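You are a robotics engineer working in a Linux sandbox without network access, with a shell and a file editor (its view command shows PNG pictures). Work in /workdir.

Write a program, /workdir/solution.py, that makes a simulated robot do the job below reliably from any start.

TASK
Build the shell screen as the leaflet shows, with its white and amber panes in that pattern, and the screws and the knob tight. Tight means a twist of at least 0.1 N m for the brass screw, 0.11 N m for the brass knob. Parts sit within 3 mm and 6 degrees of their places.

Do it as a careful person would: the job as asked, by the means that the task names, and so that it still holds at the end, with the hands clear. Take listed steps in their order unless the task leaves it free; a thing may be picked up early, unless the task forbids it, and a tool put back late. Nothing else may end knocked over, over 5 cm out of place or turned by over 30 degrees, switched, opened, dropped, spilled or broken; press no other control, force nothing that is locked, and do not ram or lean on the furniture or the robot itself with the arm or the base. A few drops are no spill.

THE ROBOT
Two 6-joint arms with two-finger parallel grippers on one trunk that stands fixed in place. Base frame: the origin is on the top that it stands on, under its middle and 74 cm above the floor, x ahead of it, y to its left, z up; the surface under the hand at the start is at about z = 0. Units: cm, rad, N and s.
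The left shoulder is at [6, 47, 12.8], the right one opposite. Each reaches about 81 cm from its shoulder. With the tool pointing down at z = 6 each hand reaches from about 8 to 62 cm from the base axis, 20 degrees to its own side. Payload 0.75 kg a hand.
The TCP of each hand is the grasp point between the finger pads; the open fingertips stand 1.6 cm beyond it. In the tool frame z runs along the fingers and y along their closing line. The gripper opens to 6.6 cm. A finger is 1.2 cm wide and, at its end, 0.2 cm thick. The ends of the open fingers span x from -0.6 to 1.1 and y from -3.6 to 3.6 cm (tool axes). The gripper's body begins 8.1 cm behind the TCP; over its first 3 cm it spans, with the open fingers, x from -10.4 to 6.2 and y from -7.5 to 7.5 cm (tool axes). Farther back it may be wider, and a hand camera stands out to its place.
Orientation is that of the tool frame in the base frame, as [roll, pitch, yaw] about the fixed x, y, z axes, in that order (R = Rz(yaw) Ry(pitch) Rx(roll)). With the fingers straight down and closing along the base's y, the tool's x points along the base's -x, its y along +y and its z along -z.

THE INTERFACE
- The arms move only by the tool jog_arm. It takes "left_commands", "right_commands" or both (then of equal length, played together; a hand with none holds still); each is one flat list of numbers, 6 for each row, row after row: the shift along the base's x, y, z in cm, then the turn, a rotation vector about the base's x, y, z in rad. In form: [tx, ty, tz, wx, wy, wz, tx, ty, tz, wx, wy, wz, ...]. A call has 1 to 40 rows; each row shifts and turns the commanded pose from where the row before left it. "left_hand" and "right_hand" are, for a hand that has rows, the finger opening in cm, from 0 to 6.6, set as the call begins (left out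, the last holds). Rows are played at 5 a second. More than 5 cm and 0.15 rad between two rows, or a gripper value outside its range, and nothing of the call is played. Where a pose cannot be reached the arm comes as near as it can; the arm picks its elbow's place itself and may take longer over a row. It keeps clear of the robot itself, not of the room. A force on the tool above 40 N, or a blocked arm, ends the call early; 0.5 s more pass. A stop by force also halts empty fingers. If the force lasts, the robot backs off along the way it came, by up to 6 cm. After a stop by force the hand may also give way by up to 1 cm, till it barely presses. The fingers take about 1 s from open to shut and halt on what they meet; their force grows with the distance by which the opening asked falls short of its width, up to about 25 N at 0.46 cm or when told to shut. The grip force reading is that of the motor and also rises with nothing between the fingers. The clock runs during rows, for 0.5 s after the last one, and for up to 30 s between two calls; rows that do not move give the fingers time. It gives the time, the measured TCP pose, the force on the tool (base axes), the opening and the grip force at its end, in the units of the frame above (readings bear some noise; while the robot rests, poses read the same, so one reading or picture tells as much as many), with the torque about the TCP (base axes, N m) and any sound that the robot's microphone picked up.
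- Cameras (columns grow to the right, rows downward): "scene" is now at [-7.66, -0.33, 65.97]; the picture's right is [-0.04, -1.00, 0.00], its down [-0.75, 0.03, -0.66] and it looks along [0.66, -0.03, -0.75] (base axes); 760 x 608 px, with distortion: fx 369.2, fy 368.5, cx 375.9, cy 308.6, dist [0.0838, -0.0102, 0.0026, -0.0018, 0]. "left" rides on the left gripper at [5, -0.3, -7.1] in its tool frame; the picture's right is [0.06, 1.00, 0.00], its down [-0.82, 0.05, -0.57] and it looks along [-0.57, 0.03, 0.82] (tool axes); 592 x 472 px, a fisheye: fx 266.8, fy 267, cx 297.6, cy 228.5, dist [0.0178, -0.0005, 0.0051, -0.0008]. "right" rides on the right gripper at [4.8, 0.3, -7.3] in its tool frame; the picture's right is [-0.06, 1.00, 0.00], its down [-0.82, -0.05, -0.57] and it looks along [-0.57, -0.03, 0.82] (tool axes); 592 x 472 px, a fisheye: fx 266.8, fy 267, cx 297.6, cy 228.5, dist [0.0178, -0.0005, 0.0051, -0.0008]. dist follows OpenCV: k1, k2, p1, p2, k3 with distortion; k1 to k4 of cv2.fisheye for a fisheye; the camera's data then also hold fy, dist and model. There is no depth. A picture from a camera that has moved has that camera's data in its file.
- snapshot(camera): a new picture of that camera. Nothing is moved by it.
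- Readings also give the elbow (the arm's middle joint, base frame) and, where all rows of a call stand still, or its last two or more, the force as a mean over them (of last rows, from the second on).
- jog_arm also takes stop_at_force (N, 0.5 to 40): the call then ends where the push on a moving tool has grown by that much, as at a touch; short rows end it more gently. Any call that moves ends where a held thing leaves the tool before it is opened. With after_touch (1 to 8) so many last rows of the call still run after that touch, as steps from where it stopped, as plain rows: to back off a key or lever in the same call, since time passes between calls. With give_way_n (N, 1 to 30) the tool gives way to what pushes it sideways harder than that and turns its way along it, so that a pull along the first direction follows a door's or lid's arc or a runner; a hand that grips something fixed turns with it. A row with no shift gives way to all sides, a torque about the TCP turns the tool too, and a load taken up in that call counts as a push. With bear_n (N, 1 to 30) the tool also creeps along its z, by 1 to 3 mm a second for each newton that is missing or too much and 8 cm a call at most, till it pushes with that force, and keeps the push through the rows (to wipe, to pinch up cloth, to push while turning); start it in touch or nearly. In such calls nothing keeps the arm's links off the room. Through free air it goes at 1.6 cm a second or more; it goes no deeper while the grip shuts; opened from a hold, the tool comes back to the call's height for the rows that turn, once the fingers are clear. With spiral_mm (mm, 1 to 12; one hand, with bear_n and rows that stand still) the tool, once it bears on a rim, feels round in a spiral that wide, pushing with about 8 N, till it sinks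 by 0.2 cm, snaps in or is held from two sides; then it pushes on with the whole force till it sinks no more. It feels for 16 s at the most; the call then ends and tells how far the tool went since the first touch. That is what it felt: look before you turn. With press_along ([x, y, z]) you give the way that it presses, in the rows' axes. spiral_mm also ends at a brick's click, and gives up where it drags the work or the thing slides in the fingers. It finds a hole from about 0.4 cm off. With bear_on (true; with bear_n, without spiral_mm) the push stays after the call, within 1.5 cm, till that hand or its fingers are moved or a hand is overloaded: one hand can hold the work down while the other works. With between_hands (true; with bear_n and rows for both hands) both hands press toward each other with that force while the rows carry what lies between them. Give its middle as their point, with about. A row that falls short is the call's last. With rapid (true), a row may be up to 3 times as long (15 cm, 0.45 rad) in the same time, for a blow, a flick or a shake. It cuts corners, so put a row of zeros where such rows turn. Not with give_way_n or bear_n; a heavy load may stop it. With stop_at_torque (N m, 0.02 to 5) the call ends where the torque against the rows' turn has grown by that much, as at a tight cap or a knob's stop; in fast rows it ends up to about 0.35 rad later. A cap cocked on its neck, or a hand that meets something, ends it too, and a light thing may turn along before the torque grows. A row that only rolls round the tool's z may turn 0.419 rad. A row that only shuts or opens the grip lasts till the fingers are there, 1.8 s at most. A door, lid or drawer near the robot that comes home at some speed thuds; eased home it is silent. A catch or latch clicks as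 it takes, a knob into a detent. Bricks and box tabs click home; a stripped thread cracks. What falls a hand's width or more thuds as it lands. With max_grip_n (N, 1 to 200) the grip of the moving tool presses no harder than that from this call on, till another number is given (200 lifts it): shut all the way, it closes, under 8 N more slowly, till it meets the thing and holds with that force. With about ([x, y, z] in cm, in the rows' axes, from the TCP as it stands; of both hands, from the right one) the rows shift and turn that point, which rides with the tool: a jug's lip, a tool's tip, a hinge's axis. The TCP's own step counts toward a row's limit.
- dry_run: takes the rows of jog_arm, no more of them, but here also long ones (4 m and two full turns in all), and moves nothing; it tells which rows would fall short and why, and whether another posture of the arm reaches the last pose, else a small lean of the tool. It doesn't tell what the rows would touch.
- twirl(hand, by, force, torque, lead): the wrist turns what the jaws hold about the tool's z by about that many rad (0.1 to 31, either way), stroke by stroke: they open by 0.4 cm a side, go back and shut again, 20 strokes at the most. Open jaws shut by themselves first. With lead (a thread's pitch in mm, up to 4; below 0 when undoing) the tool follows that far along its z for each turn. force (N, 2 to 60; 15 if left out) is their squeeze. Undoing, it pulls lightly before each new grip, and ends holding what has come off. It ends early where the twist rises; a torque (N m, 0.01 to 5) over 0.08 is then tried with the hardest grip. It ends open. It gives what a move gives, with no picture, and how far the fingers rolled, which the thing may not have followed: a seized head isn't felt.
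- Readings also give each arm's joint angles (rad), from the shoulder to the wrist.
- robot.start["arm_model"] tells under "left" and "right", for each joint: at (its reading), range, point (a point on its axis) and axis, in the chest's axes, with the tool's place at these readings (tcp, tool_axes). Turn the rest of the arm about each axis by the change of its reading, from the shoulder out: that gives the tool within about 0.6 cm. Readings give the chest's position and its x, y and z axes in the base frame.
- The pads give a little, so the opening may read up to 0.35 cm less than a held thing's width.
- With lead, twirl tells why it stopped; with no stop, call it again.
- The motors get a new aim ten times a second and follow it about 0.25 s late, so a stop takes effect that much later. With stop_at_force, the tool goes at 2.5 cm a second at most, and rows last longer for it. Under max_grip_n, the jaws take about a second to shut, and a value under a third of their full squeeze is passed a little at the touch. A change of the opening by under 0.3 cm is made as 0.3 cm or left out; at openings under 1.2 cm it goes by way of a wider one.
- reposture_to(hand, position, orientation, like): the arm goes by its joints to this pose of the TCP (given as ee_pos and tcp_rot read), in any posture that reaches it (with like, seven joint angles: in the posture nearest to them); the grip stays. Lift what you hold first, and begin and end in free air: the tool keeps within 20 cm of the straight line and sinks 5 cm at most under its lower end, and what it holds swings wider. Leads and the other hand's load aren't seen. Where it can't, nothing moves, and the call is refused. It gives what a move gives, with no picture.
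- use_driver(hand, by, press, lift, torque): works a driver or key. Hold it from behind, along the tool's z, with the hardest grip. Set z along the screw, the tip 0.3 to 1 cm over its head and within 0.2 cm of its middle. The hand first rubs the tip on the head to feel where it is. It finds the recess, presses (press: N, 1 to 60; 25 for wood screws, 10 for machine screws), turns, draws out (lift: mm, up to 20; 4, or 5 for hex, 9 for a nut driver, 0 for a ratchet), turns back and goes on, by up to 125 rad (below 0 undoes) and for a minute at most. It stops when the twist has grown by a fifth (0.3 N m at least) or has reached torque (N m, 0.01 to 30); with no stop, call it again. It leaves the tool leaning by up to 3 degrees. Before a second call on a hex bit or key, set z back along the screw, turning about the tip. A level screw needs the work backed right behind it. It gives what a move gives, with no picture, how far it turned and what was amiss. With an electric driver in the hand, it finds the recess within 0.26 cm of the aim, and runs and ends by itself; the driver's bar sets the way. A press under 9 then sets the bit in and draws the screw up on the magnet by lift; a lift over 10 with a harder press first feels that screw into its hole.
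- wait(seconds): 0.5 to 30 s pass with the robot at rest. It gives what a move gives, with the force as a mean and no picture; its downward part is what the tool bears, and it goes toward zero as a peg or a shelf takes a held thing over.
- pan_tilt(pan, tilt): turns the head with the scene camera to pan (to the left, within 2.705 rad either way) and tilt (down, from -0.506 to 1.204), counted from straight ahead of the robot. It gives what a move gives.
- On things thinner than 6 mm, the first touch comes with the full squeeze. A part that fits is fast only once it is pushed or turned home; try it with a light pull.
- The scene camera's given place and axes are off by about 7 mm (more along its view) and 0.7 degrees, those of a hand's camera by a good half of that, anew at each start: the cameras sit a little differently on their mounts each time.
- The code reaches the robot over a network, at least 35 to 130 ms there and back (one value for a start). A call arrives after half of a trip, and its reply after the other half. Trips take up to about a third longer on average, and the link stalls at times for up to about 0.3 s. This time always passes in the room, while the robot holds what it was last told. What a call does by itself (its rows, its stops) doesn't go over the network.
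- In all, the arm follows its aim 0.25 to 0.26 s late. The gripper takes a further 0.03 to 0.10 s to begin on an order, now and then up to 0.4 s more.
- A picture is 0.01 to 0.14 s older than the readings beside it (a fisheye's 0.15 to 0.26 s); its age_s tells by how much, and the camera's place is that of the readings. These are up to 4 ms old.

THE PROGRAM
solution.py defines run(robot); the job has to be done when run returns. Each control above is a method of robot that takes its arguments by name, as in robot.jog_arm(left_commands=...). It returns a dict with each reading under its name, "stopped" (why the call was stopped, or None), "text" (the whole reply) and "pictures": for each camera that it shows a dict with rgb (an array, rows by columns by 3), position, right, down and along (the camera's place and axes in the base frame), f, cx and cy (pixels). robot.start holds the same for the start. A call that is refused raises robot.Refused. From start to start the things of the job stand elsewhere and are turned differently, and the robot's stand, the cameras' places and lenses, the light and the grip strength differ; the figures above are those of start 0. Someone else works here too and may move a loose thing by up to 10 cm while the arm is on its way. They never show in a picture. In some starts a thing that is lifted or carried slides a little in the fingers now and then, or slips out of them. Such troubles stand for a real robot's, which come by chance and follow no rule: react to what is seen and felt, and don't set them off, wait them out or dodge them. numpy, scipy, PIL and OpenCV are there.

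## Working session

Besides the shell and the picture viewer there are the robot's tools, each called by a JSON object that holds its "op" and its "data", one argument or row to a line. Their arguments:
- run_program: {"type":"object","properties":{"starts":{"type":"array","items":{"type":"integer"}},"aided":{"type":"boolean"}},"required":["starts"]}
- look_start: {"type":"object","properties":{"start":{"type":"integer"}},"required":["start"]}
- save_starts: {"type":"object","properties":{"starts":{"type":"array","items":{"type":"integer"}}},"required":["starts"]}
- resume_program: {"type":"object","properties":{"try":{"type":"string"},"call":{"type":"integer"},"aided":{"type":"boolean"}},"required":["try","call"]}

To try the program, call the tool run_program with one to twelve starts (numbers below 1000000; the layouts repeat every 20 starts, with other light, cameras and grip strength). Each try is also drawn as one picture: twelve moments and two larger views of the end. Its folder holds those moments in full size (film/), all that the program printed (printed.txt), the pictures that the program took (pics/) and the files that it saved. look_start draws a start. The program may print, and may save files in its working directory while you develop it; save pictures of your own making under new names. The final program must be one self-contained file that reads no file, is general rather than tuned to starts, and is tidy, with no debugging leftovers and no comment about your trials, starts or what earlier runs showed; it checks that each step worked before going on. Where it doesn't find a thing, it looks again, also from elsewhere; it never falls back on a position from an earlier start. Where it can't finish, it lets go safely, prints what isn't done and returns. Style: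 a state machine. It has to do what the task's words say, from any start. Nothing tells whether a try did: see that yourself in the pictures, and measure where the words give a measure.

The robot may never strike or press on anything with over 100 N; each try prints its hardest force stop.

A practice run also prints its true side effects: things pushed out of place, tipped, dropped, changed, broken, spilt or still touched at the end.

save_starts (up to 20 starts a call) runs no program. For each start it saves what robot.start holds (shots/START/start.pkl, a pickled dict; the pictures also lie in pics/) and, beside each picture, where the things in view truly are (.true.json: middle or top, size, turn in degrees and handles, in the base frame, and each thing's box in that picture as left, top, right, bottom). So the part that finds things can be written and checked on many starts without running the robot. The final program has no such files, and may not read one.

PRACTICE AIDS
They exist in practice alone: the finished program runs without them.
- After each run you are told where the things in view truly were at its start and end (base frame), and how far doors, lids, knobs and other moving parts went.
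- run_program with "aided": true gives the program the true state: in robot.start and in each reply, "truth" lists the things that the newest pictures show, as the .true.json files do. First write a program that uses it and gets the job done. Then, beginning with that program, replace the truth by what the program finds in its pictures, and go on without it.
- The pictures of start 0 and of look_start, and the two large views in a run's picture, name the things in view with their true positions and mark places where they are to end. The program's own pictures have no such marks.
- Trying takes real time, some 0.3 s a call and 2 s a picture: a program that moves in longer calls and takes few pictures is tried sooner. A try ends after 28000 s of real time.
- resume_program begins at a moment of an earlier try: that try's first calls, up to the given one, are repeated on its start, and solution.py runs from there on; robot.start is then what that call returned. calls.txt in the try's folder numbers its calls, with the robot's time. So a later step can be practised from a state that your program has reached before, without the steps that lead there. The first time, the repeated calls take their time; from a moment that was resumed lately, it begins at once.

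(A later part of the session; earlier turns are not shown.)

```bash
cd /workdir && sed -n 471,920p src/d_job.py
```

```text
        return None

    def close_in(self, place):
        """Looks at a place from high up and from near, with the hand on that side of the frame.

        Tells whether the part lies there. The frame makes way if it has to.
        """
        side = "left" if (inverse(self.world.frame) @ place)[1, 3] > 0 else "right"
        self.kind = self.kind._replace(side=side)
        self.withdraw(self.helper)
        above_it = pose(*place[:2, 3], 0, self.arm.bearing(place)) @ hand(-3, 0, CLEAR_HEIGHT)
        self.travel(self.arm, self.arm.leaning(above_it), width=WIDE_OPEN)
        self.place = place
        for shift, rise in ((0.8, 0.8), (0.3, 0.4)):
            found, lie = self.best_lie(self.arm.look(), self.place, shift, rise)
            if found.score < self.least_score():
                return False
            if lie is SCREWDRIVER and side == "left":
                lie = DRIVER_BY_SHAFT
            self.kind = lie._replace(side=side, stand=Stand(lie.stand.footprint))
            self.place, self.stands = found.pose, []
            if lie.toppled or self.clear_lean() is None:
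                self.berth(self.helper.side)
            if (lean := self.clear_lean()) is None:
                return False
            self.lean = lean
            self.travel(self.arm, self.over_place(6), width=self.opening(3))
        return True

    def search(self):
        """Looks all over the table for a part that has fallen or been moved."""
        self.stage, footprint = State.FIND, LIES[self.kind.name][0].stand.footprint
        for arm in self.arms.values():
            for each in self.arms.values():
                self.withdraw(each)
            for view, _ in self.surveys(arm, [(12, 20), (28, 20), (22, 36)]):
                self.hide_frame(view)
                fits = [self.best_lie(view, place, 0.5, 0.3)[0]
                        for place in scan(view, footprint, TRAY_FLOOR / 2, (-2, 48, -56, 56), 6)]
                for found in sorted(fits, key=lambda each: -each.score)[:3]:
                    if found.score > 0.4 and self.close_in(found.pose):
                        return State.GRASP
        return State.SWEEP

    def sweep(self):
        """Strokes along both sides of the frame's base with shut fingers, to push off what has fallen on it."""
        for arm, other in itertools.permutations(self.arms.values()):
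            self.berth(other.side)
            self.withdraw(other)
            slanting = twist([0, 0, 0, -0.7 * arm.sign, 0, 0]) @ DOWNWARD @ inverse(FINGER_END)
            for y, z in ((5.3, 2.2), (3, BASE_TOP + 0.35), (1.5, BASE_TOP + 0.35)):
                start, end = (pose(x, y * arm.sign, z) @ slanting for x in (-13, 14))
                self.travel(arm, self.world.frame @ raised(start, 5), 12, width=0)
                self.world.loosen_frame(0.2, 0.02)
                self.sight_frame(arm)
                arm.move(self.world.frame @ start, self.world.frame @ end, step=1, touching=True)
                arm.move(pose(0, 4 * arm.sign, 7) @ arm.tool)
            self.withdraw(arm)
        raise Trouble(f"no {self.kind.name} is to be found")

    def gripping(self):
        return max(0.05, self.kind.thickness - 0.5) < self.arm.width < self.kind.thickness + 0.25

    def slip_doubt(self):
        """How the held part may have shifted in the fingers, as a covariance in its own axes."""
        to_part = adjoint(inverse(self.held) @ pose(z=1))
        lengthwise = 0.03 if self.step.kind is BRASS_SCREW and not self.kind.toppled else 0.1
        angles = (0.02, 0.03, 0.03) if self.step.kind is SCREWDRIVER else (0.015, 0.03, 0.01)
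        return to_part @ spread(0.12, 0.03, lengthwise, *angles) @ to_part.T

    def find_held(self, *views):
        """Finds the part in the fingers: near where it was, or else farther off. Each view refines the last.

        The screwdriver's handle is not quite round, so its shaft in the first view has the last word.
        """
        tool, driver, behind = self.arm.tool, self.step.kind is SCREWDRIVER, [(self.screen, self.world.frame)]
        swings = [swung(self.held, swing) for swing in np.arange(-0.2, 1.9, 0.2) if driver]
        for guesses, widening, least_score in (([self.held], 1, 0.55), ([self.held, *swings], 12, 0.43)):
            places, doubt, score = tool @ guesses, widening * self.slip_doubt(), 0
            for view in views:
                found = best_fit(view, Shape(self.kind.pieces), places, doubt, behind)
                if found.score > 0.43:
                    places, score = [found.pose], max(score, found.score)
                    doubt = self.slip_doubt() if driver else found.covariance + VIEW_MISMATCH
            if score > least_score:
                break
        else:
            raise Trouble(f"the {self.kind.name} is not as it was in the fingers")
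        if driver and (found := fit(views[0], Shape(SHAFT, DRIVER), places[0], doubt / 2, behind)).score > 0.5:
            places = [found.pose]
        self.held = inverse(tool) @ places[0]

    def grasp(self):
        """Takes the part from above. For a toppled one the fingertips go down to the floor.

        Every other attempt opens the fingers less, as a neighbour may lie close.
        """
        arm, kind = self.arm, self.kind
        arm.move(self.over_place(3), width=self.opening(2 - self.setbacks % 2))
        if not self.sight_place(0.2, 0.08):
            raise Trouble(f"the {kind.name} is gone")
        goal = self.over_place()
        arm.move(raised(goal, 0.8), step=1)
        arm.move(goal, step=0.6)
        arm.settle(goal, sideways=0.1, upward=0.15)
        if kind.toppled:
            arm.touch_down()
        miss = untwist(inverse(self.facing(self.place) @ kind.grip @ FINGER_END) @ arm.tool @ FINGER_END)
        arm.grip(0, LIGHT_GRIP if kind.thickness > 5 else FULL_GRIP)
        if not self.gripping():
            raise Trouble(f"the fingers missed the {kind.name}")
        tool = kind.grip @ FINGER_END @ twist(miss * [1, 0, 1, 0, 1, 0]) @ inverse(FINGER_END)
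        self.held = inverse(tool) @ kind.lying
        self.stage = State.CARRY
        if self.step.kind is SCREWDRIVER:
            self.stage = State.STOW if self.step.seat is None else State.STAND_UP
            self.driver_home = self.place if self.driver_home is None else self.driver_home
        if kind.toppled:
            self.stage = State.HAND_OVER
        arm.move(raised(arm.tool, 4), step=1)
        self.find_held(arm.look())
        return self.stage if kind is self.step.kind else State.PARK

    def hand_over(self):
        """The other hand takes a toppled part by its top. The two hands meet in a V, high over the frame."""
        giver, taker, kind = self.arm, self.helper, self.step.kind
        grip = hand(0, 0, HANDLE_MIDDLE + 0.3) if kind is SCREWDRIVER else kind.grip
        giving, taking = inverse(self.held), grip
        up, across = -giving[:3, 2] - taking[:3, 2], taking[:3, 2] - giving[:3, 2]
        turn = Rotation.align_vectors([(0, 0, 1), (0, giver.sign, 0)], [up, across])[0]
        meeting = twist([*MEETING, *turn.as_rotvec()]) @ pose(*-giving[:3, 3])
        grip = max(turns(2) @ grip, key=lambda each: -(meeting @ each)[:2, 0] @ (1, giver.sign))
        self.withdraw(taker)
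        self.travel(giver, meeting @ giving, MEETING[2])
        self.find_held(giver.look())
        part = giver.tool @ self.held
        taker.move(part @ grip @ pose(z=-8), part @ grip @ pose(z=-3), width=min(kind.thickness + 2, WIDE_OPEN))
        view = taker.look()
        giver.hide_fingers(view)
        to_part = adjoint(pose(*grip[:3, 3]))
        found = fit(view, Shape(kind.pieces), part, to_part @ spread(0.35, 0.35, 0.25, 0.02, 0.02, 0.02) @ to_part.T)
        part = found.pose if found.score > 0.5 else part
        taker.move(part @ grip @ pose(z=-0.8), step=1)
        taker.move(part @ grip, step=0.6)
        taker.settle(part @ grip, sideways=0.1, upward=0.15)
        miss = untwist(inverse(part @ grip) @ taker.tool)
        taker.grip(0)
        taken = max(0.05, kind.thickness - 0.5) < taker.width < kind.thickness + 0.25
        leaving = giver if taken else taker
        if taken:
            self.kind, self.stage = kind._replace(side=taker.side), State.STOW if self.step.seat is None else State.CARRY
            self.held = inverse(grip @ twist(miss * [1, 0, 1, 0, 1, 0]))
            self.place, self.lean = pose(14, 22 * taker.sign), np.eye(4)
        leaving.grip(min(leaving.width + 2, WIDE_OPEN))
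        leaving.move(leaving.tool @ pose(z=-5), step=1)
        self.withdraw(leaving)
        if not taken:
            raise Trouble(f"the {taker.side} hand missed the {kind.name}")
        taker.move(pose(y=14 * taker.sign) @ taker.tool)
        self.withdraw(taker)
        self.find_held(taker.look())
        return State.PARK

    # ----- Fitting a part

    def over_seat(self, height, shift=(0, 0)):
        """The hand's pose that has the part's foot at a height over its seat. Round parts go straight down."""
        place, foot = self.seat @ pose(*shift, height - self.step.seat[2, 3]), self.held[:3, 3]
        return self.arm.leaning(place @ (DOWNWARD @ pose(*-foot) if self.kind.twist else inverse(self.held)), foot)

    def foot(self):
        """The height of the held part's foot."""
        return (self.arm.tool @ self.held)[2, 3] - self.world.frame[2, 3]

    def watch(self, height, aside=0):
        """Puts the idle hand where it sees the screen from the side, about the seat and this height."""
        sign, along = self.helper.sign, np.clip(self.step.seat[0, 3], -BAY, BAY) + aside
        height = max(13, height + (10 if self.kind.twist else 6))
        goal = self.world.frame @ hand(along, 16 * sign, height, -sign * np.pi / 2, 0.65)
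        if np.linalg.norm(gap(goal, self.helper.tool)[:3]) > 1:
            self.helper.move(goal, width=WIDE_OPEN)

    def sight_both(self):
        """Finds the screen and the held part in the views of both hands."""
        self.world.loosen_frame(0.05, 0.004)
        views = {arm: arm.look() for arm in (self.arm, self.helper)}
        seen = False
        for arm, view in views.items():
            view.camera = arm.tool @ arm.mount
            self.arm.hide_fingers(view)
            part = (Shape(self.kind.pieces), self.arm.tool @ self.held)
            seen |= self.world.sight_frame(view, self.screen, arm, [part])
        if not seen:
            raise Trouble("the frame is not where it was")
        views[self.arm].camera = self.arm.tool @ self.arm.mount
        self.find_held(*views.values())

    def carry(self):
        arm, kind = self.arm, self.kind
        self.watch(kind.entry)
        hover = self.over_seat(kind.entry + 1.6)
        if self.step.kind is GROOVED_POST:
            self.travel(arm, self.over_seat(kind.entry + 1.6, (0, 8 * arm.sign)), hover[2, 3])
            arm.move(hover)
        else:
            self.travel(arm, hover, hover[2, 3] + 0.8)
        self.sight_both()
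        return State.TIGHTEN if self.step.kind is SCREWDRIVER else State.INSERT

    def aim(self, shift):
        """Lines the held part up just over its seat."""
        arm, entry = self.arm, self.kind.entry
        hover = self.over_seat(entry + 0.5, shift)
        if np.linalg.norm(gap(hover, arm.tool)[3:]) > 0.012 or self.foot() > entry + 1:
            arm.move(hover, step=0.6)
        for last in (False, True):
            foot = self.held[:3, 3]
            arm.line_up(foot, carry(self.over_seat(entry, shift), foot), 0.5)
            if not last:
                self.sight_both()

    def let_go(self, stage):
        """Opens the fingers. Without the part in them, the step goes on from this stage."""
        self.held, self.stage = None, stage
        self.arm.grip(self.opening(1.5))

    def insert(self):
        arm, kind, seat = self.arm, self.kind, self.step.seat[2, 3]
        for shift in AIM_SHIFTS:
            self.aim(shift)
            arm.dip(self.foot() - kind.entry + 0.7)
            self.sight_both()
            if self.foot() < kind.entry - 0.3:
                lowest = seat + 0.1 if kind.twist else max(seat - 0.6, LOWEST_IN_BAY - self.held[2, 3])
                arm.move(self.over_seat(lowest), step=0.4 if kind.twist else 0.8, touching=True)
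                if self.foot() < max(seat + 0.95, lowest + 0.6):
                    break
            arm.dip(self.foot() - kind.entry - 0.5)
        else:
            raise Trouble(f"the {kind.name} would not go in")
        if kind.twist:
            return self.reach_stage(State.FASTEN)
        self.let_go(State.CHECK)
        arm.move(raised(arm.tool, max(3, 21 - arm.tool[2, 3])), step=1.5)
        return State.CHECK

    def fasten(self):
        """Runs a screw or the knob down with the fingers, stroke by stroke, until the twist rises.

        The hand bears down on the knob, so that the frame does not turn along.
        """
        arm, kind = self.arm, self.step.kind
        self.withdraw(self.helper)
        if self.held is not None:
            arm.roll(ROLL_RANGE, 0.2)
            self.let_go(State.FASTEN)
        else:
            self.travel(arm, arm.leaning(self.seat @ kind.grip @ pose(z=-2)), width=kind.thickness + 1.5)
        for stroke in range(12):
            arm.roll(-ROLL_RANGE, 0.4)
            self.world.loosen_frame(0.1, 0.008)
            self.sight_frame(arm)
            seat = pose(*self.seat[:3, 3], heading(arm.tool @ DOWNWARD))
            grip = arm.leaning(raised(seat @ kind.grip, 0.2 + max(0, 0.35 - 0.09 * stroke)), (0, 0, FINGERTIP))
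            arm.settle(grip, (0, 0, FINGERTIP), upward=0.1)
            arm.grip(0)
            if not self.gripping():
                raise Trouble(f"the fingers missed the {kind.name}")
            if kind is BRASS_KNOB:
                arm.dip(0.6)
            tight = all(arm.roll(ROLL_RANGE, pace, stop_at_torque=kind.twist) for pace in (0.2, 0.1))
            self.let_go(State.CHECK if tight else State.FASTEN)
            if kind is BRASS_KNOB:
                arm.dip(-0.4)
            if tight:
                break
        else:
            if kind is BRASS_KNOB:
                raise Trouble("the knob does not get tight")
        arm.move(arm.leaning(raised(arm.tool, 3)), step=1.5)
        return State.CHECK

    def inspect(self, aside):
        """Fits the part in its seat: a round one from above, others from the side."""
        kind, eye = self.kind, self.arm if self.kind.twist else self.helper
        if kind.twist:
            self.travel(eye, eye.leaning(self.seat @ pose(yaw=aside) @ kind.grip @ pose(z=-3.5)))
        else:
            self.withdraw(self.arm)
            self.watch(max(corners[:, 2].max() for corners, _ in moved(kind.pieces, self.step.seat)), 4 * aside)
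        self.world.loosen_frame(0.1, 0.008)
        view = self.sight_frame(eye)
        return fit(view, Shape(kind.pieces), self.seat, spread(0.1, 0.05, 0.4, 0.01, 0.02, 0.01),
                   [(self.screen, self.world.frame)])

    def check(self):
        """Makes sure, from up to three sides, that the part is in its seat and all the way down."""
        kind, seen = self.kind, False
        for found in map(self.inspect, (0, 1, -1)):
            if found.score > (0.38 if kind.twist else 0.53):
                seen = True
                if gap(found.pose, self.seat)[2] < 0.3:
                    break
        else:
            self.stage = (State.FASTEN if kind.twist else State.CHECK) if seen else State.FIND
            raise Trouble(f"the {kind.name} is not {'quite home' if seen else 'in its seat'}")
        self.withdraw(self.arm)
        helper = self.helper
        self.count_step()
        if self.done == len(LEAFLET):
            return State.FINISH
        if self.arm is helper:
            self.withdraw(helper)
        return State.PARK

    # ----- The screwdriver

    def on_tip(self, spot, yaw, tilt, swing):
        """The hand's pose that has the screwdriver's tip on a spot, at this angle to the fingers."""
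        turned = hand(yaw=yaw, tilt=tilt)
        return pose(*(spot - (turned @ swung(self.held, swing))[:3, 3])) @ turned

    def stand_up(self):
        """Sets the screwdriver on its tip and swings the hand up in stages, so that it pivots in a light grip.

        It leans the way it is to pivot, so that the push on its tip helps.
        """
        arm, spot = self.arm, np.r_[self.driver_home[:2, 3] + (0, 7), TRAY_FLOOR]
        yaw = arm.bearing(self.driver_home) + 1.65
        self.travel(arm, hand(*spot[:2], 14, yaw), 14)
        self.find_held(arm.look())
        for _ in range(8):
            swing = swing_of(self.held)
            if (abs(swing) < 0.035 and slant_of(self.held) < 0.06) or swing > STEEPEST_TILT + 0.12:
                break
            stages = [(min(each + np.clip(4 * swing, -PIVOT_LEAN, PIVOT_LEAN), STEEPEST_TILT), each)
                      for each in np.linspace(swing, max(swing - 0.45, 0.2 * swing), 9)]
            arm.move(*(self.on_tip(spot + [0, 0, height], yaw, *stages[0]) for height in (2, 1)))
            arm.grip(0, LIGHT_GRIP)
            way = [self.on_tip(spot - [0, 0, PRESS], yaw, *stage) for stage in stages]
            arm.follow([*(raised(way[0], height) for height in (1, 0.6, 0.3, 0, 0)), *way], touching=True)
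            arm.grip(0)
            arm.move(raised(arm.tool, 2), step=1)
            self.held = swung(self.held, stages[-1][1])
            self.find_held(arm.look())
        if slant_of(self.held) > 0.08:
            self.lay_driver_down()
            raise Trouble("the screwdriver has to be taken anew")
        return self.reach_stage(State.CARRY)

    def drive(self):
        """Presses the screwdriver down and turns it. Tells whether the screw stopped it."""
        self.arm.dip(self.foot() - self.kind.entry + 1)
        return self.arm.roll(ROLL_RANGE, 0.12, self.held[:3, 3], stop_at_torque=self.kind.twist)

    def tighten(self):
        for shift in AIM_SHIFTS:
            self.aim(shift)
            if abs(swing_of(self.held)) > 0.09 or slant_of(self.held) > 0.125:
                self.stage = State.STAND_UP
                raise Trouble("the screwdriver has tilted in the fingers")
            tight = self.drive() and self.drive()
            self.arm.dip(-1)
            self.world.loosen_frame(0.25, 0.025)
            if tight:
                break
        else:
            raise Trouble("the screw does not get tight")
        self.count_step()
        return self.reach_stage(State.STOW if self.step.seat is None else State.CARRY)

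    def lay_driver_down(self):
        """Sets the screwdriver's tip where it lay and lowers the handle, which pivots in a light grip."""
        arm, home = self.arm, self.facing(self.driver_home)
        spot, yaw = np.r_[carry(home, (HANDLE_MIDDLE, 0, 0))[:2], TRAY_FLOOR], heading(home) + np.pi
        way = [self.on_tip(spot - [0, 0, 0.1], yaw, min(0, swing / 2 - PIVOT_LEAN), swing)
               for swing in np.linspace(min(swing_of(self.held), STEEPEST_TILT), STEEPEST_TILT, 26)]
        way = [raised(each, max(0, TRAY_FLOOR + FINGERTIP + 0.35 - each[2, 3])) for each in way]
        self.travel(arm, raised(way[0], 3), RAIL_TOP + 9.5)
        arm.move(raised(way[0], 0.9), step=1)
        arm.grip(0, LIGHT_GRIP)
        arm.move(way[0], step=0.4, touching=True)
        arm.follow(way, touching=True)
        self.let_go(State.FIND)
        arm.move(raised(arm.tool, 6), step=1)

    def stow(self):
        self.lay_driver_down()
        self.place, self.stands = self.driver_home, []
        seen, off = self.sight_place(0.8, 0.2), gap(self.place, self.driver_home)
        if self.setbacks == 0 and not (seen and np.hypot(*off[:2]) < 3.5 and abs(off[5]) < 0.4):
            raise Trouble("the screwdriver is not in its place")
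        self.withdraw(self.arm)
        self.count_step()
        return State.PARK

    # ----- Setbacks and the end

    def lose_part(self):
        """The fingers are empty. A part that slipped out right over its seat may have gone in."""
        foot, kind = self.arm.tool @ self.held, self.step.kind
        over_seat = kind is not SCREWDRIVER and np.hypot(*gap(foot, self.seat)[:2]) < 1
        self.held, self.kind, self.stage = None, kind, State.CHECK if over_seat else State.SEARCH

    def free_hands(self):
        """Withdraws both hands. Only a part that is carried and still there stays in the fingers."""
        if self.held is not None:
            self.arm.grip(0)
            if not self.gripping():
                self.lose_part()
            elif self.stage is State.FASTEN:
                self.held = None
        for arm in self.arms.values():
            if arm is not self.arm or self.held is None:
                arm.grip(min(arm.width + 1.5, WIDE_OPEN))
        for arm in (self.helper, self.arm):
            arm.bend_elbow()
            self.withdraw(arm)

    def recover(self):
        self.free_hands()
        if self.stage is State.CALIBRATE:
            return State.CALIBRATE
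        if self.stage is State.FIND:
            self.kind = self.step.kind
        self.find_frame()
        return State.PARK

    def give_up(self):
        """Puts a held part back where it came from."""
        self.free_hands()
        if self.held is not None and self.step.kind is SCREWDRIVER and not self.kind.toppled:
            self.lay_driver_down()
        elif self.held is not None:
            goal = self.facing(self.place) @ self.kind.lying @ inverse(self.held)
            self.travel(self.arm, raised(goal, 3), self.kind.entry + 2.4 + self.held[2, 3])
            self.arm.move(raised(goal, 0.2), step=0.6, touching=True)
            self.let_go(State.FIND)
        return State.FINISH

    def finish(self):
        for arm in self.arms.values():
            self.withdraw(arm)
        return State.DONE


def run(robot):
    Job(robot).run()
```

```bash
cd /workdir && cat build.py && cat src/dev.py && cat src/x9.py && cat tmp/sum.sh
```

```text
#!/usr/bin/env python3
"""build.py [-u UNTIL] [-r RUN CALL] [-x extra.py] [-f]"""
import argparse,pickle,base64,zlib,glob
p=argparse.ArgumentParser();p.add_argument('-u',type=int,default=99);p.add_argument('-r',nargs=2);p.add_argument('-x');p.add_argument('-f',action='store_true');a=p.parse_args()
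rd=lambda f:open('/workdir/src/'+f).read()
s='\n\n'.join(rd(f).rstrip('\n')+'\n' for f in ['a_base.py','b_vision.py','c_arm.py','d_job.py'])
if not a.f:
    res=None
    if a.r:
        st=pickle.load(open(glob.glob(f'/workdir/runs/{a.r[0]}*/states.pkl')[0],'rb')); n,b=st[int(a.r[1])]
        res=(int(a.r[1]),n,base64.b64encode(zlib.compress(b)).decode()); print('resume at',n)
    s+=rd('dev.py')+f'_UNTIL = {a.u}\n_RESUME = {res!r}\n'+rd('x2.py')+(rd(a.x) if a.x else '')
open('/workdir/solution.py','w').write(s); compile(s,'solution.py','exec')


# ============================ DEV ONLY ============================
import pickle as _pk, time as _time, traceback as _tb, base64 as _b64, zlib as _zl
np.set_printoptions(precision=2, suppress=True, linewidth=200)
_LAST = []; _LOG = []; _TRUTH = {}; _N = [0]; _FITS = []; _T0 = _time.time()
def P(m):
    e = Rotation.from_matrix(m[:3, :3]).as_euler('xyz', degrees=True)
    return f"({m[0,3]:.2f},{m[1,3]:.2f},{m[2,3]:.2f}|{e[0]:.1f},{e[1]:.1f},{e[2]:.1f})"
def H(m): return P(m @ DOWNWARD)
def D(d): return f"[{d[0]:.2f} {d[1]:.2f} {d[2]:.2f}|{np.degrees(d[3]):.1f} {np.degrees(d[4]):.1f} {np.degrees(d[5]):.1f}]"
class _Spy:
    def __init__(s, robot): s._r = robot; s.start = robot.start; s.Refused = robot.Refused; s.last = robot.start
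    def __getattr__(s, name):
        f = getattr(s._r, name)
        def call(**kw):
            r = f(**kw); _N[0] += 1
            if name != 'snapshot' and name != 'dry_run':
                s.last = r
                extra = [l for l in r['text'].split('\n') if not l.startswith(('left', 'right', 'time_s', 'chest', 'head pan'))]
                extra = [l for l in extra if not l.startswith('stops so far') and l != r['stopped']]
                if extra or r['stopped']: print('   #%d' % _N[0], name, 'STOP' if r['stopped'] else '', (r['stopped'] or '')[:110], ' / '.join(extra)[:300])
            if r.get('truth'): _TRUTH['t'] = r['truth']
            return r
        return call
_fit0, _align0, _view0, _follow0 = fit, align_edges, View.__init__, Arm.follow
_Rec = namedtuple('_Rec', 'n picture marks camera')
def _vinit(s, picture, camera):
    _view0(s, picture, camera); s.n = _N[0]; s.marks = []; _FITS.append(_Rec(s.n, dict(picture, rgb=cv2.imencode('.png', picture['rgb'])[1]), s.marks, camera))
View.__init__ = _vinit
def align_edges(view, edges, place, guess, covariance):
    f = _align0(view, edges, place, guess, covariance)
    view.marks.append((None, view.project(carry(f.pose, edges.points)).astype(np.float32), f.score)); _LAST.append((f, view.marks[-1]))
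    return f
def fit(view, shape, guess, covariance, others=()):
    _LAST.clear(); f = _fit0(view, shape, guess, covariance, others)
    drop = [id(m) for g, m in _LAST if g is not f]; view.marks[:] = [m for m in view.marks if id(m) not in drop]
    name = next((k for k, v in globals().items() if v is shape.pieces or (isinstance(v, Stand) and v.shape is shape)), None) or getattr(shape, 'name', len(shape.pieces))
    if view.fisheye or _VERB: print(f'   #{view.n} fit {name} score {f.score:.2f} at {P(f.pose)} moved {D(untwist(inverse(guess) @ f.pose))} sd {D(np.sqrt(np.diag(f.covariance)))}')
    _LOG.append(dict(n=view.n, camera=view.camera.copy(), hidden=np.packbits(view.hidden), name=name, shape=(shape.pieces, getattr(shape, 'cover', ())), guess=guess, cov=covariance, others=[(s.pieces, getattr(s, 'cover', ()), p) for s, p in others], pose=f.pose, score=f.score))
    return f
_shape0 = Shape.__init__
def _sinit(s, pieces, cover=()): _shape0(s, pieces, cover); s.cover = cover
Shape.__init__ = _sinit
_VERB = 0
def _follow(s, path, **kw):
    try: _follow0(s, path, **kw)
    finally:
        r = s.robot.last
        print(f"   #{_N[0]} {s.side} -> {H(path[-1])} err {D(gap(s.tool, path[-1]))} F {r[s.side + '_ft_force']} w {s.width} {'T' if kw.get('touching') else ''}")
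Arm.follow = _follow
def _tr(name):
    return [(t['centre'], t['yaw'], t['tilt']) for t in _TRUTH.get('t', []) if name in t['name']]
def _tz(arm):
    r = arm.robot.last
    return -Rotation.from_euler('xyz', r[arm.side + '_tcp_rot']).as_matrix()[:, 2] @ r[arm.side + '_torque']
def _after(cls, name, show):
    f = getattr(cls, name)
    def g(s, *a, **kw):
        n = _N[0]; r = f(s, *a, **kw); print(f'   #{_N[0]} {name}', show(s, a, kw, r, _N[0] - n)); return r
    setattr(cls, name, g)
def _foot(j):
    m = inverse(j.seat) @ j.arm.tool @ j.held
    return f"foot {m[0,3]:.2f} {m[1,3]:.2f} {j.foot() - j.kind.entry:.2f} rot {np.degrees(untwist(m)[3:])} held {j.held[:3, 3]} {_tr(j.kind.name.replace('screwdriver', 'screw')) if j.kind.twist else ''}"
_after(Job, 'sight_both', lambda j, a, kw, r, n: _foot(j))
_after(Job, 'aim', lambda j, a, kw, r, n: f'{np.array(a[0])} calls {n} ' + _foot(j))
_after(Job, "find_held", lambda j, a, kw, r, n: f"held {P(DOWNWARD @ j.held)} " + (str(_tr("driver")) if j.kind is SCREWDRIVER else ""))
_after(Job, 'choose_berths', lambda j, a, kw, r, n: {k: P(v) for k, v in j.berths.items()})
_after(Job, 'drive', lambda j, a, kw, r, n: f'{r} ' + _foot(j))
_after(Arm, 'dip', lambda s, a, kw, r, n: f"{a[0]:.2f} {H(s.tool)} F {s.robot.last[s.side + '_ft_force']}")
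_after(Arm, 'grip', lambda s, a, kw, r, n: f"{a} w {s.width} force {s.robot.last[s.side + '_grip_force']}")
_after(Arm, 'roll', lambda s, a, kw, r, n: f"{a[:2]} {kw} -> {r} at {s.joints[ROLL]:.2f} Tz {_tz(s):.3f} {H(s.tool)} w {s.width} {_tr('screw') + _tr('knob') if a[0] < 0 else ''}")
_ff0 = Arm.fit_fingers
def _ff(s, c):
    try: return _ff0(s, c)
    finally: print('   fingers', s.side, 'score %.2f' % _FITS[-1].marks[-1][2], D(untwist(inverse(s.given_mount) @ s.mount)))
Arm.fit_fingers = _ff
def _dump():
    pics = {}
    for v in _FITS:
        pics[v.n] = dict(v.picture, marks=v.marks, camera=v.camera)
    _pk.dump((pics, _LOG), open('fits.pkl', 'wb'))
    print('calls', _N[0], 'real', round(_time.time() - _T0))
# dev: drop parts on purpose. plan: list of (step index, x, y, foot height, sideways roll)
_PLANS = {}
_real_carry = Job.carry
def _plan(job): return _PLANS.get(tuple(job.robot.start['left_ee_pos']), [])
def _drop(job, x, y, height, roll, yaw=0.0):
    arm = job.arm
    foot = job.held[:3, 3]
    goal = pose(x, y, height, yaw) @ twist([0, 0, 0, roll, 0, 0]) @ DOWNWARD @ pose(*-foot)
    job.travel(arm, goal, max(job.kind.entry + 2.4 + foot[2], 21))
    arm.grip(job.opening(2.5))
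    arm.move(raised(arm.tool, 3))
    job.robot.snapshot(camera='scene')
    print('   DROPPED', job.kind.name, [(t['centre'], t['yaw'], t['tilt']) for t in _TRUTH.get('t', []) if job.kind.name.split()[-1] in t['name'] and job.kind.name.split()[0] in t['name']])
    raise Trouble('dev drop')
def _carry(job):
    plan = _plan(job)
    if plan and plan[0][0] == job.done:
        _drop(job, *plan.pop(0)[1:])
    if _FAKE.get(tuple(job.robot.start['left_ee_pos'])):
        arm = job.arm
        job.travel(arm, hand(2 + 3 * job.done, 26 * arm.sign, 0.6 + job.held[2, 3]), 22)
        job.let_go(State.FIND); job.withdraw(arm)
        job.done += 1; job.kind = job.step.kind; job.setbacks = 0
        return State.PARK if job.done < len(LEAFLET) else State.FINISH
    return _real_carry(job)
Job.carry = _carry
_FAKE = {}
_after(Job, 'best_lie', lambda j, a, kw, r, n: f"{[l is r[1] for l in LIES[j.kind.name]]} {r[0].score:.2f} {P(r[0].pose)}")
_after(Job, 'clear_lean', lambda j, a, kw, r, n: None if r is None else D(untwist(r)))
_run9 = run
def run(robot):
    global _UNTIL
    key = tuple(robot.start['left_ee_pos'])
    if key in _FAKE: LEAFLET[:] = [LEAFLET[i] for i in _FAKE[key]]
    _UNTIL = _STOP.get(key, _UNTIL)
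    _run9(robot)
_STOP = {}
#!/bin/bash
# sum.sh RUN : troubles, sounds, drives
for d in /workdir/runs/$1*; do echo "--- $d $(tail -1 $d/printed.txt)"; grep -nE "^[A-Z_]+:|heard|^Not done|Traceback|Error|STOP" $d/printed.txt | grep -v "torque grew" | cut -c1-170; grep -E " drive " $d/printed.txt | awk '{printf "%s:%s ", $1, $3} END {print ""}'; done
```

```bash
cd /workdir && ls runs | tail -12; grep -n "GRASP" runs/045*/printed.txt | head; awk '/== .*GRASP/{p=1} p{print; c++} c>22{exit}' runs/045*/printed.txt | cut -c1-220
```

```text
040_start30
040_start31
040_start32
041_start0
041_start3
042_start0
042_start3
043_start0
043_start3
044_start0
044_start3
045_start0
228:== #291 t=684 GRASP step 2 white pane frame (22.83,-3.09,0.00|0.0,-0.0,-15.0)
236:GRASP: the fingers missed the white pane
281:== #331 t=784 GRASP step 2 white pane frame (23.32,-3.32,-0.00|0.0,-0.0,-14.4)
289:GRASP: the fingers missed the white pane
== #291 t=684 GRASP step 2 white pane frame (22.83,-3.09,0.00|0.0,-0.0,-15.0)
   #292 left -> (30.43,12.08,5.30|0.2,0.2,-73.6) err [0.06 -0.08 -0.13|0.2 -0.0 -0.0] F [5.4, -7.3, 0.3] w 6.49 
   #293 fit 1 score 0.70 at (30.37,12.42,0.10|0.2,0.3,-73.7) moved [0.02 0.02 -0.05|0.0 0.1 -0.1] sd [0.01 0.01 0.03|0.4 0.4 0.2]
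   #294 left -> (30.46,12.07,3.05|0.2,0.3,-73.7) err [-0.02 0.01 0.01|0.1 0.0 -0.1] F [1.8, -0.5, 0.2] w 6.49 
   #295 left -> (30.46,12.07,2.25|0.2,0.3,-73.7) err [-0.05 0.01 -0.06|-0.1 -0.1 0.0] F [-2.6, 2.2, -1.5] w 6.49 
   #296 left -> (30.41,12.08,1.94|0.3,0.2,-73.6) err [0.06 -0.04 0.09|-0.2 0.1 -0.1] F [0.4, -1.4, -0.6] w 6.49 T
   #297 left -> (30.41,12.08,1.69|0.3,0.2,-73.6) err [0.08 -0.04 0.33|-0.3 -0.1 -0.2] F [2.7, -3.8, 7.2] w 6.51 T
   #298 grip (0, 12) w 0.0 force 19.6
GRASP: the fingers missed the white pane
== #298 t=699 RECOVER step 2 white pane frame (22.83,-3.09,0.00|0.0,-0.0,-15.0)
   #299 grip (1.5,) w 1.49 force 0.1
   #300 grip (6.5,) w 6.49 force 0.2
   #301 left -> (22.00,31.00,26.00|0.0,-0.0,-34.4) err [0.00 0.28 0.10|-0.2 -0.0 0.1] F [1.0, -1.5, 2.0] w 1.49 
== #302 t=709 PARK step 2 white pane frame (22.88,-3.18,-0.00|-0.0,-0.0,-14.9)
   #303 right -> (28.58,-4.70,20.00|-0.0,-27.5,-14.9) err [-0.12 0.06 -0.16|0.1 0.5 0.0] F [-2.1, -5.0, -3.0] w 5.0 
   #304 fit 24 score 0.90 at (22.82,-3.13,-0.02|0.0,-0.0,-15.0) moved [-0.07 0.04 -0.02|0.0 -0.0 -0.0] sd [0.02 0.01 0.02|0.0 0.1 0.1]
   #305 right -> (32.89,-5.86,14.50|-0.0,-17.2,-15.0) err [0.08 -0.03 0.01|0.3 0.0 -0.1] F [-0.6, 0.3, 1.0] w 5.0 
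   #306 grip (0,) w 1.6 force 25.4
   #307 right -> (32.68,5.71,14.50|-0.0,-17.2,16.5) err [0.53 -0.40 -0.00|-0.4 -0.5 -0.9] F [-4.0, -12.8, -3.3] w 1.6 T
   #308 right -> (32.31,5.99,14.50|-0.0,-17.2,16.5) err [0.87 -0.65 0.02|-0.3 -0.6 -0.8] F [2.2, -5.9, -2.6] w 1.6 T
   #309 grip (5,) w 5.0 force 0.0
   #310 right -> (28.99,4.06,20.00|-0.0,-27.5,15.6) err [0.03 -0.02 -0.11|-0.2 -0.0 0.0] F [2.9, 8.4, 2.7] w 5.0 
   #311 fit 24 score 0.90 at (23.03,2.44,-0.03|0.0,0.1,15.5) moved [-0.28 0.04 -0.03|0.0 0.1 -0.2] sd [0.02 0.01 0.02|0.0 0.1 0.1]
```

```bash
cd /workdir && cat src/x2.py; cat tmp/x9b.py; for d in runs/043*; do echo $d; grep -nE "^== .*(GRASP|HAND_OVER)" $d/printed.txt | head -20; done
```

```text
def _pool(name): return [next(s.kind for s in LEAFLET if s.kind.name == name), *LIES[name], DRIVER_BY_SHAFT]
def _state(job):
    for a in job.arms.values(): a.robot = None
    r = job.robot; job.robot = job.world.robot = None
    cls = (Job, Arm, Calibration, Kinematics, Shape)
    def enc(o):
        if isinstance(o, cls): return ('obj', type(o).__name__, {k: enc(v) for k, v in vars(o).items() if not (type(o) is Calibration and k == 'arms')})
        if isinstance(o, Kind):
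            pool = _pool(o.name)
            return ('kind', o.name, next(i for i, k in enumerate(pool) if k.grip is o.grip), o.side, [k.stand is o.stand for k in pool].count(True) == 0, o is job.step.kind)
        if isinstance(o, dict): return {k: enc(v) for k, v in o.items()}
        if type(o) in (list, tuple): return type(o)(enc(v) for v in o)
        if isinstance(o, Enum): return ('enum', o.name)
        return o
    b = _pk.dumps(enc(job))
    job.robot = job.world.robot = r
    for a in job.arms.values(): a.robot = r
    return b
def _restore(b, robot):
    def dec(o):
        if type(o) is tuple and o and isinstance(o[0], str) and o[0] == 'obj':
            x = object.__new__(globals()[o[1]]); x.__dict__.update({k: dec(v) for k, v in o[2].items()}); return x
        if type(o) is tuple and o and isinstance(o[0], str) and o[0] == 'enum': return State[o[1]]
        if type(o) is tuple and o and isinstance(o[0], str) and o[0] == 'kind':
            k = _pool(o[1])[o[2]]
            return k if o[5] else k._replace(side=o[3], stand=Stand(k.stand.footprint) if o[4] else k.stand)
        if isinstance(o, dict): return {k: dec(v) for k, v in o.items()}
        if type(o) in (list, tuple): return type(o)(dec(v) for v in o)
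        return o
    job = dec(_pk.loads(b)); job.robot = job.world.robot = robot; job.world.arms = job.arms
    for a in job.arms.values(): a.robot = robot
    if not hasattr(job, 'kind'): job.kind, job.lean = job.step.kind, np.eye(4)
    return job
_STATES = {}
def _wrap_state(name):
    f = getattr(Job, name)
    def g(job):
        if job.done >= _UNTIL: return State.DONE
        _STATES[_N[0]] = (name, _state(job))
        print(f'== #{_N[0]} t={job.robot.last["time_s"]:.0f} {name.upper()} step {job.done} {LEAFLET[min(job.done, len(LEAFLET) - 1)].kind.name} frame {P(job.world.frame)}')
        return f(job)
    setattr(Job, name, g)
for _s in State:
    if hasattr(Job, _s.name.lower()): _wrap_state(_s.name.lower())
def run(robot):
    robot = _Spy(robot)
    try:
        if _RESUME:
            _N[0], name, b = _RESUME
            job = _restore(_zl.decompress(_b64.b64decode(b)), robot)
            _after_resume(job)
            job.run(State[name.upper()])
        else: Job(robot).run()
    except Exception: _tb.print_exc(file=__import__('sys').stdout)
    _pk.dump(_STATES, open('states.pkl', 'wb'))
    _dump()
def _after_resume(job): pass
# dev: drop parts on purpose. plan: list of (step index, x, y, foot height, sideways roll)
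_PLANS = {}
_real_carry = Job.carry
def _plan(job): return _PLANS.get(tuple(job.robot.start['left_ee_pos']), [])
def _drop(job, x, y, height, roll, yaw=0.0):
    arm = job.arm
    foot = job.held[:3, 3]
    goal = pose(x, y, height, yaw) @ twist([0, 0, 0, roll, 0, 0]) @ DOWNWARD @ pose(*-foot)
    job.travel(arm, goal, max(job.kind.entry + 2.4 + foot[2], 21))
    arm.grip(job.opening(2.5))
    arm.move(raised(arm.tool, 3))
    job.robot.snapshot(camera='scene')
    print('   DROPPED', job.kind.name, [(t['centre'], t['yaw'], t['tilt']) for t in _TRUTH.get('t', []) if job.kind.name.split()[-1] in t['name'] and job.kind.name.split()[0] in t['name']])
    raise Trouble('dev drop')
def _carry(job):
    plan = _plan(job)
    if plan and plan[0][0] == job.done:
        _drop(job, *plan.pop(0)[1:])
    if _FAKE.get(tuple(job.robot.start['left_ee_pos'])):
        arm = job.arm
        job.travel(arm, hand(2 + 3 * job.done, 26 * arm.sign, 0.6 + job.held[2, 3]), 22)
        job.let_go(State.FIND); job.withdraw(arm)
        job.done += 1; job.kind = job.step.kind; job.setbacks = 0
        return State.PARK if job.done < len(LEAFLET) else State.FINISH
    return _real_carry(job)
Job.carry = _carry
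_FAKE = {}
_after(Job, 'best_lie', lambda j, a, kw, r, n: f"{[l is r[1] for l in LIES[j.kind.name]]} {r[0].score:.2f} {P(r[0].pose)}")
_after(Job, 'clear_lean', lambda j, a, kw, r, n: None if r is None else D(untwist(r)))
_run9 = run
def run(robot):
    global _UNTIL
    key = tuple(robot.start['left_ee_pos'])
    if key in _FAKE: LEAFLET[:] = [LEAFLET[i] for i in _FAKE[key]]
    _UNTIL = _STOP.get(key, _UNTIL)
    _run9(robot)
_STOP = {}
_FAKE[(33.73, 10.97, 23.17)] = [2, 3, 4]
_PLANS[(33.73, 10.97, 23.17)] = [(0, 13, 22, 10, 0.15), (1, 20, 14, 12, -0.15, 0.5), (2, 27, 22, 9, 0.15, 0.3)]
_FAKE[(33.05, 12.77, 23.2)] = [12, 17, 5, 11]
_PLANS[(33.05, 12.77, 23.2)] = [(0, 14, -18, 8, 0.3), (1, 12, -22, 9, 0.9, 0.5), (2, 14, -20, 8, 1.0, 0.4), (3, 18, -17, 9, 0.7, 0.1)]
runs/043_start0
56:== #53 t=122 GRASP step 0 white pane frame (23.44,2.99,0.00|-0.0,0.0,16.6)
109:== #90 t=209 GRASP step 0 white pane frame (23.74,-3.17,0.01|0.0,0.0,-16.1)
120:== #98 t=222 HAND_OVER step 0 white pane frame (23.74,-3.17,0.01|0.0,0.0,-16.1)
156:== #128 t=305 GRASP step 1 amber pane frame (23.85,2.83,-0.01|-0.0,0.0,16.5)
219:== #176 t=417 GRASP step 1 amber pane frame (22.98,-3.12,0.03|0.0,0.0,-16.1)
232:== #186 t=433 HAND_OVER step 1 amber pane frame (22.98,-3.12,0.03|0.0,0.0,-16.1)
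271:== #219 t=519 GRASP step 2 white pane frame (22.83,2.75,-0.00|-0.0,-0.0,15.7)
runs/043_start3
55:== #52 t=119 GRASP step 0 screw frame (22.86,-2.98,-0.01|0.0,0.0,-16.3)
105:== #85 t=197 GRASP step 0 screw frame (23.17,3.04,0.00|-0.0,0.0,15.4)
135:== #110 t=251 GRASP step 0 screw frame (23.26,-2.95,-0.01|0.0,0.0,-16.3)
152:== #123 t=285 GRASP step 1 knob frame (23.26,-2.95,-0.01|0.0,0.0,-16.3)
217:== #158 t=371 GRASP step 1 knob frame (23.32,3.20,0.01|-0.0,0.0,15.9)
229:== #167 t=385 HAND_OVER step 1 knob frame (23.32,3.20,0.01|-0.0,0.0,15.9)
265:== #198 t=466 GRASP step 2 cross bar frame (23.83,-2.99,-0.00|0.0,0.0,-16.4)
305:== #220 t=514 GRASP step 2 cross bar frame (22.74,-2.70,-0.00|-0.0,-0.0,-15.4)
351:== #245 t=571 GRASP step 2 cross bar frame (22.76,-2.64,0.00|0.0,-0.0,-15.4)
368:== #259 t=607 GRASP step 3 top rail frame (22.76,-2.64,0.00|0.0,-0.0,-15.4)
410:== #281 t=655 GRASP step 3 top rail frame (22.76,-2.64,0.00|0.0,-0.0,-15.4)
```

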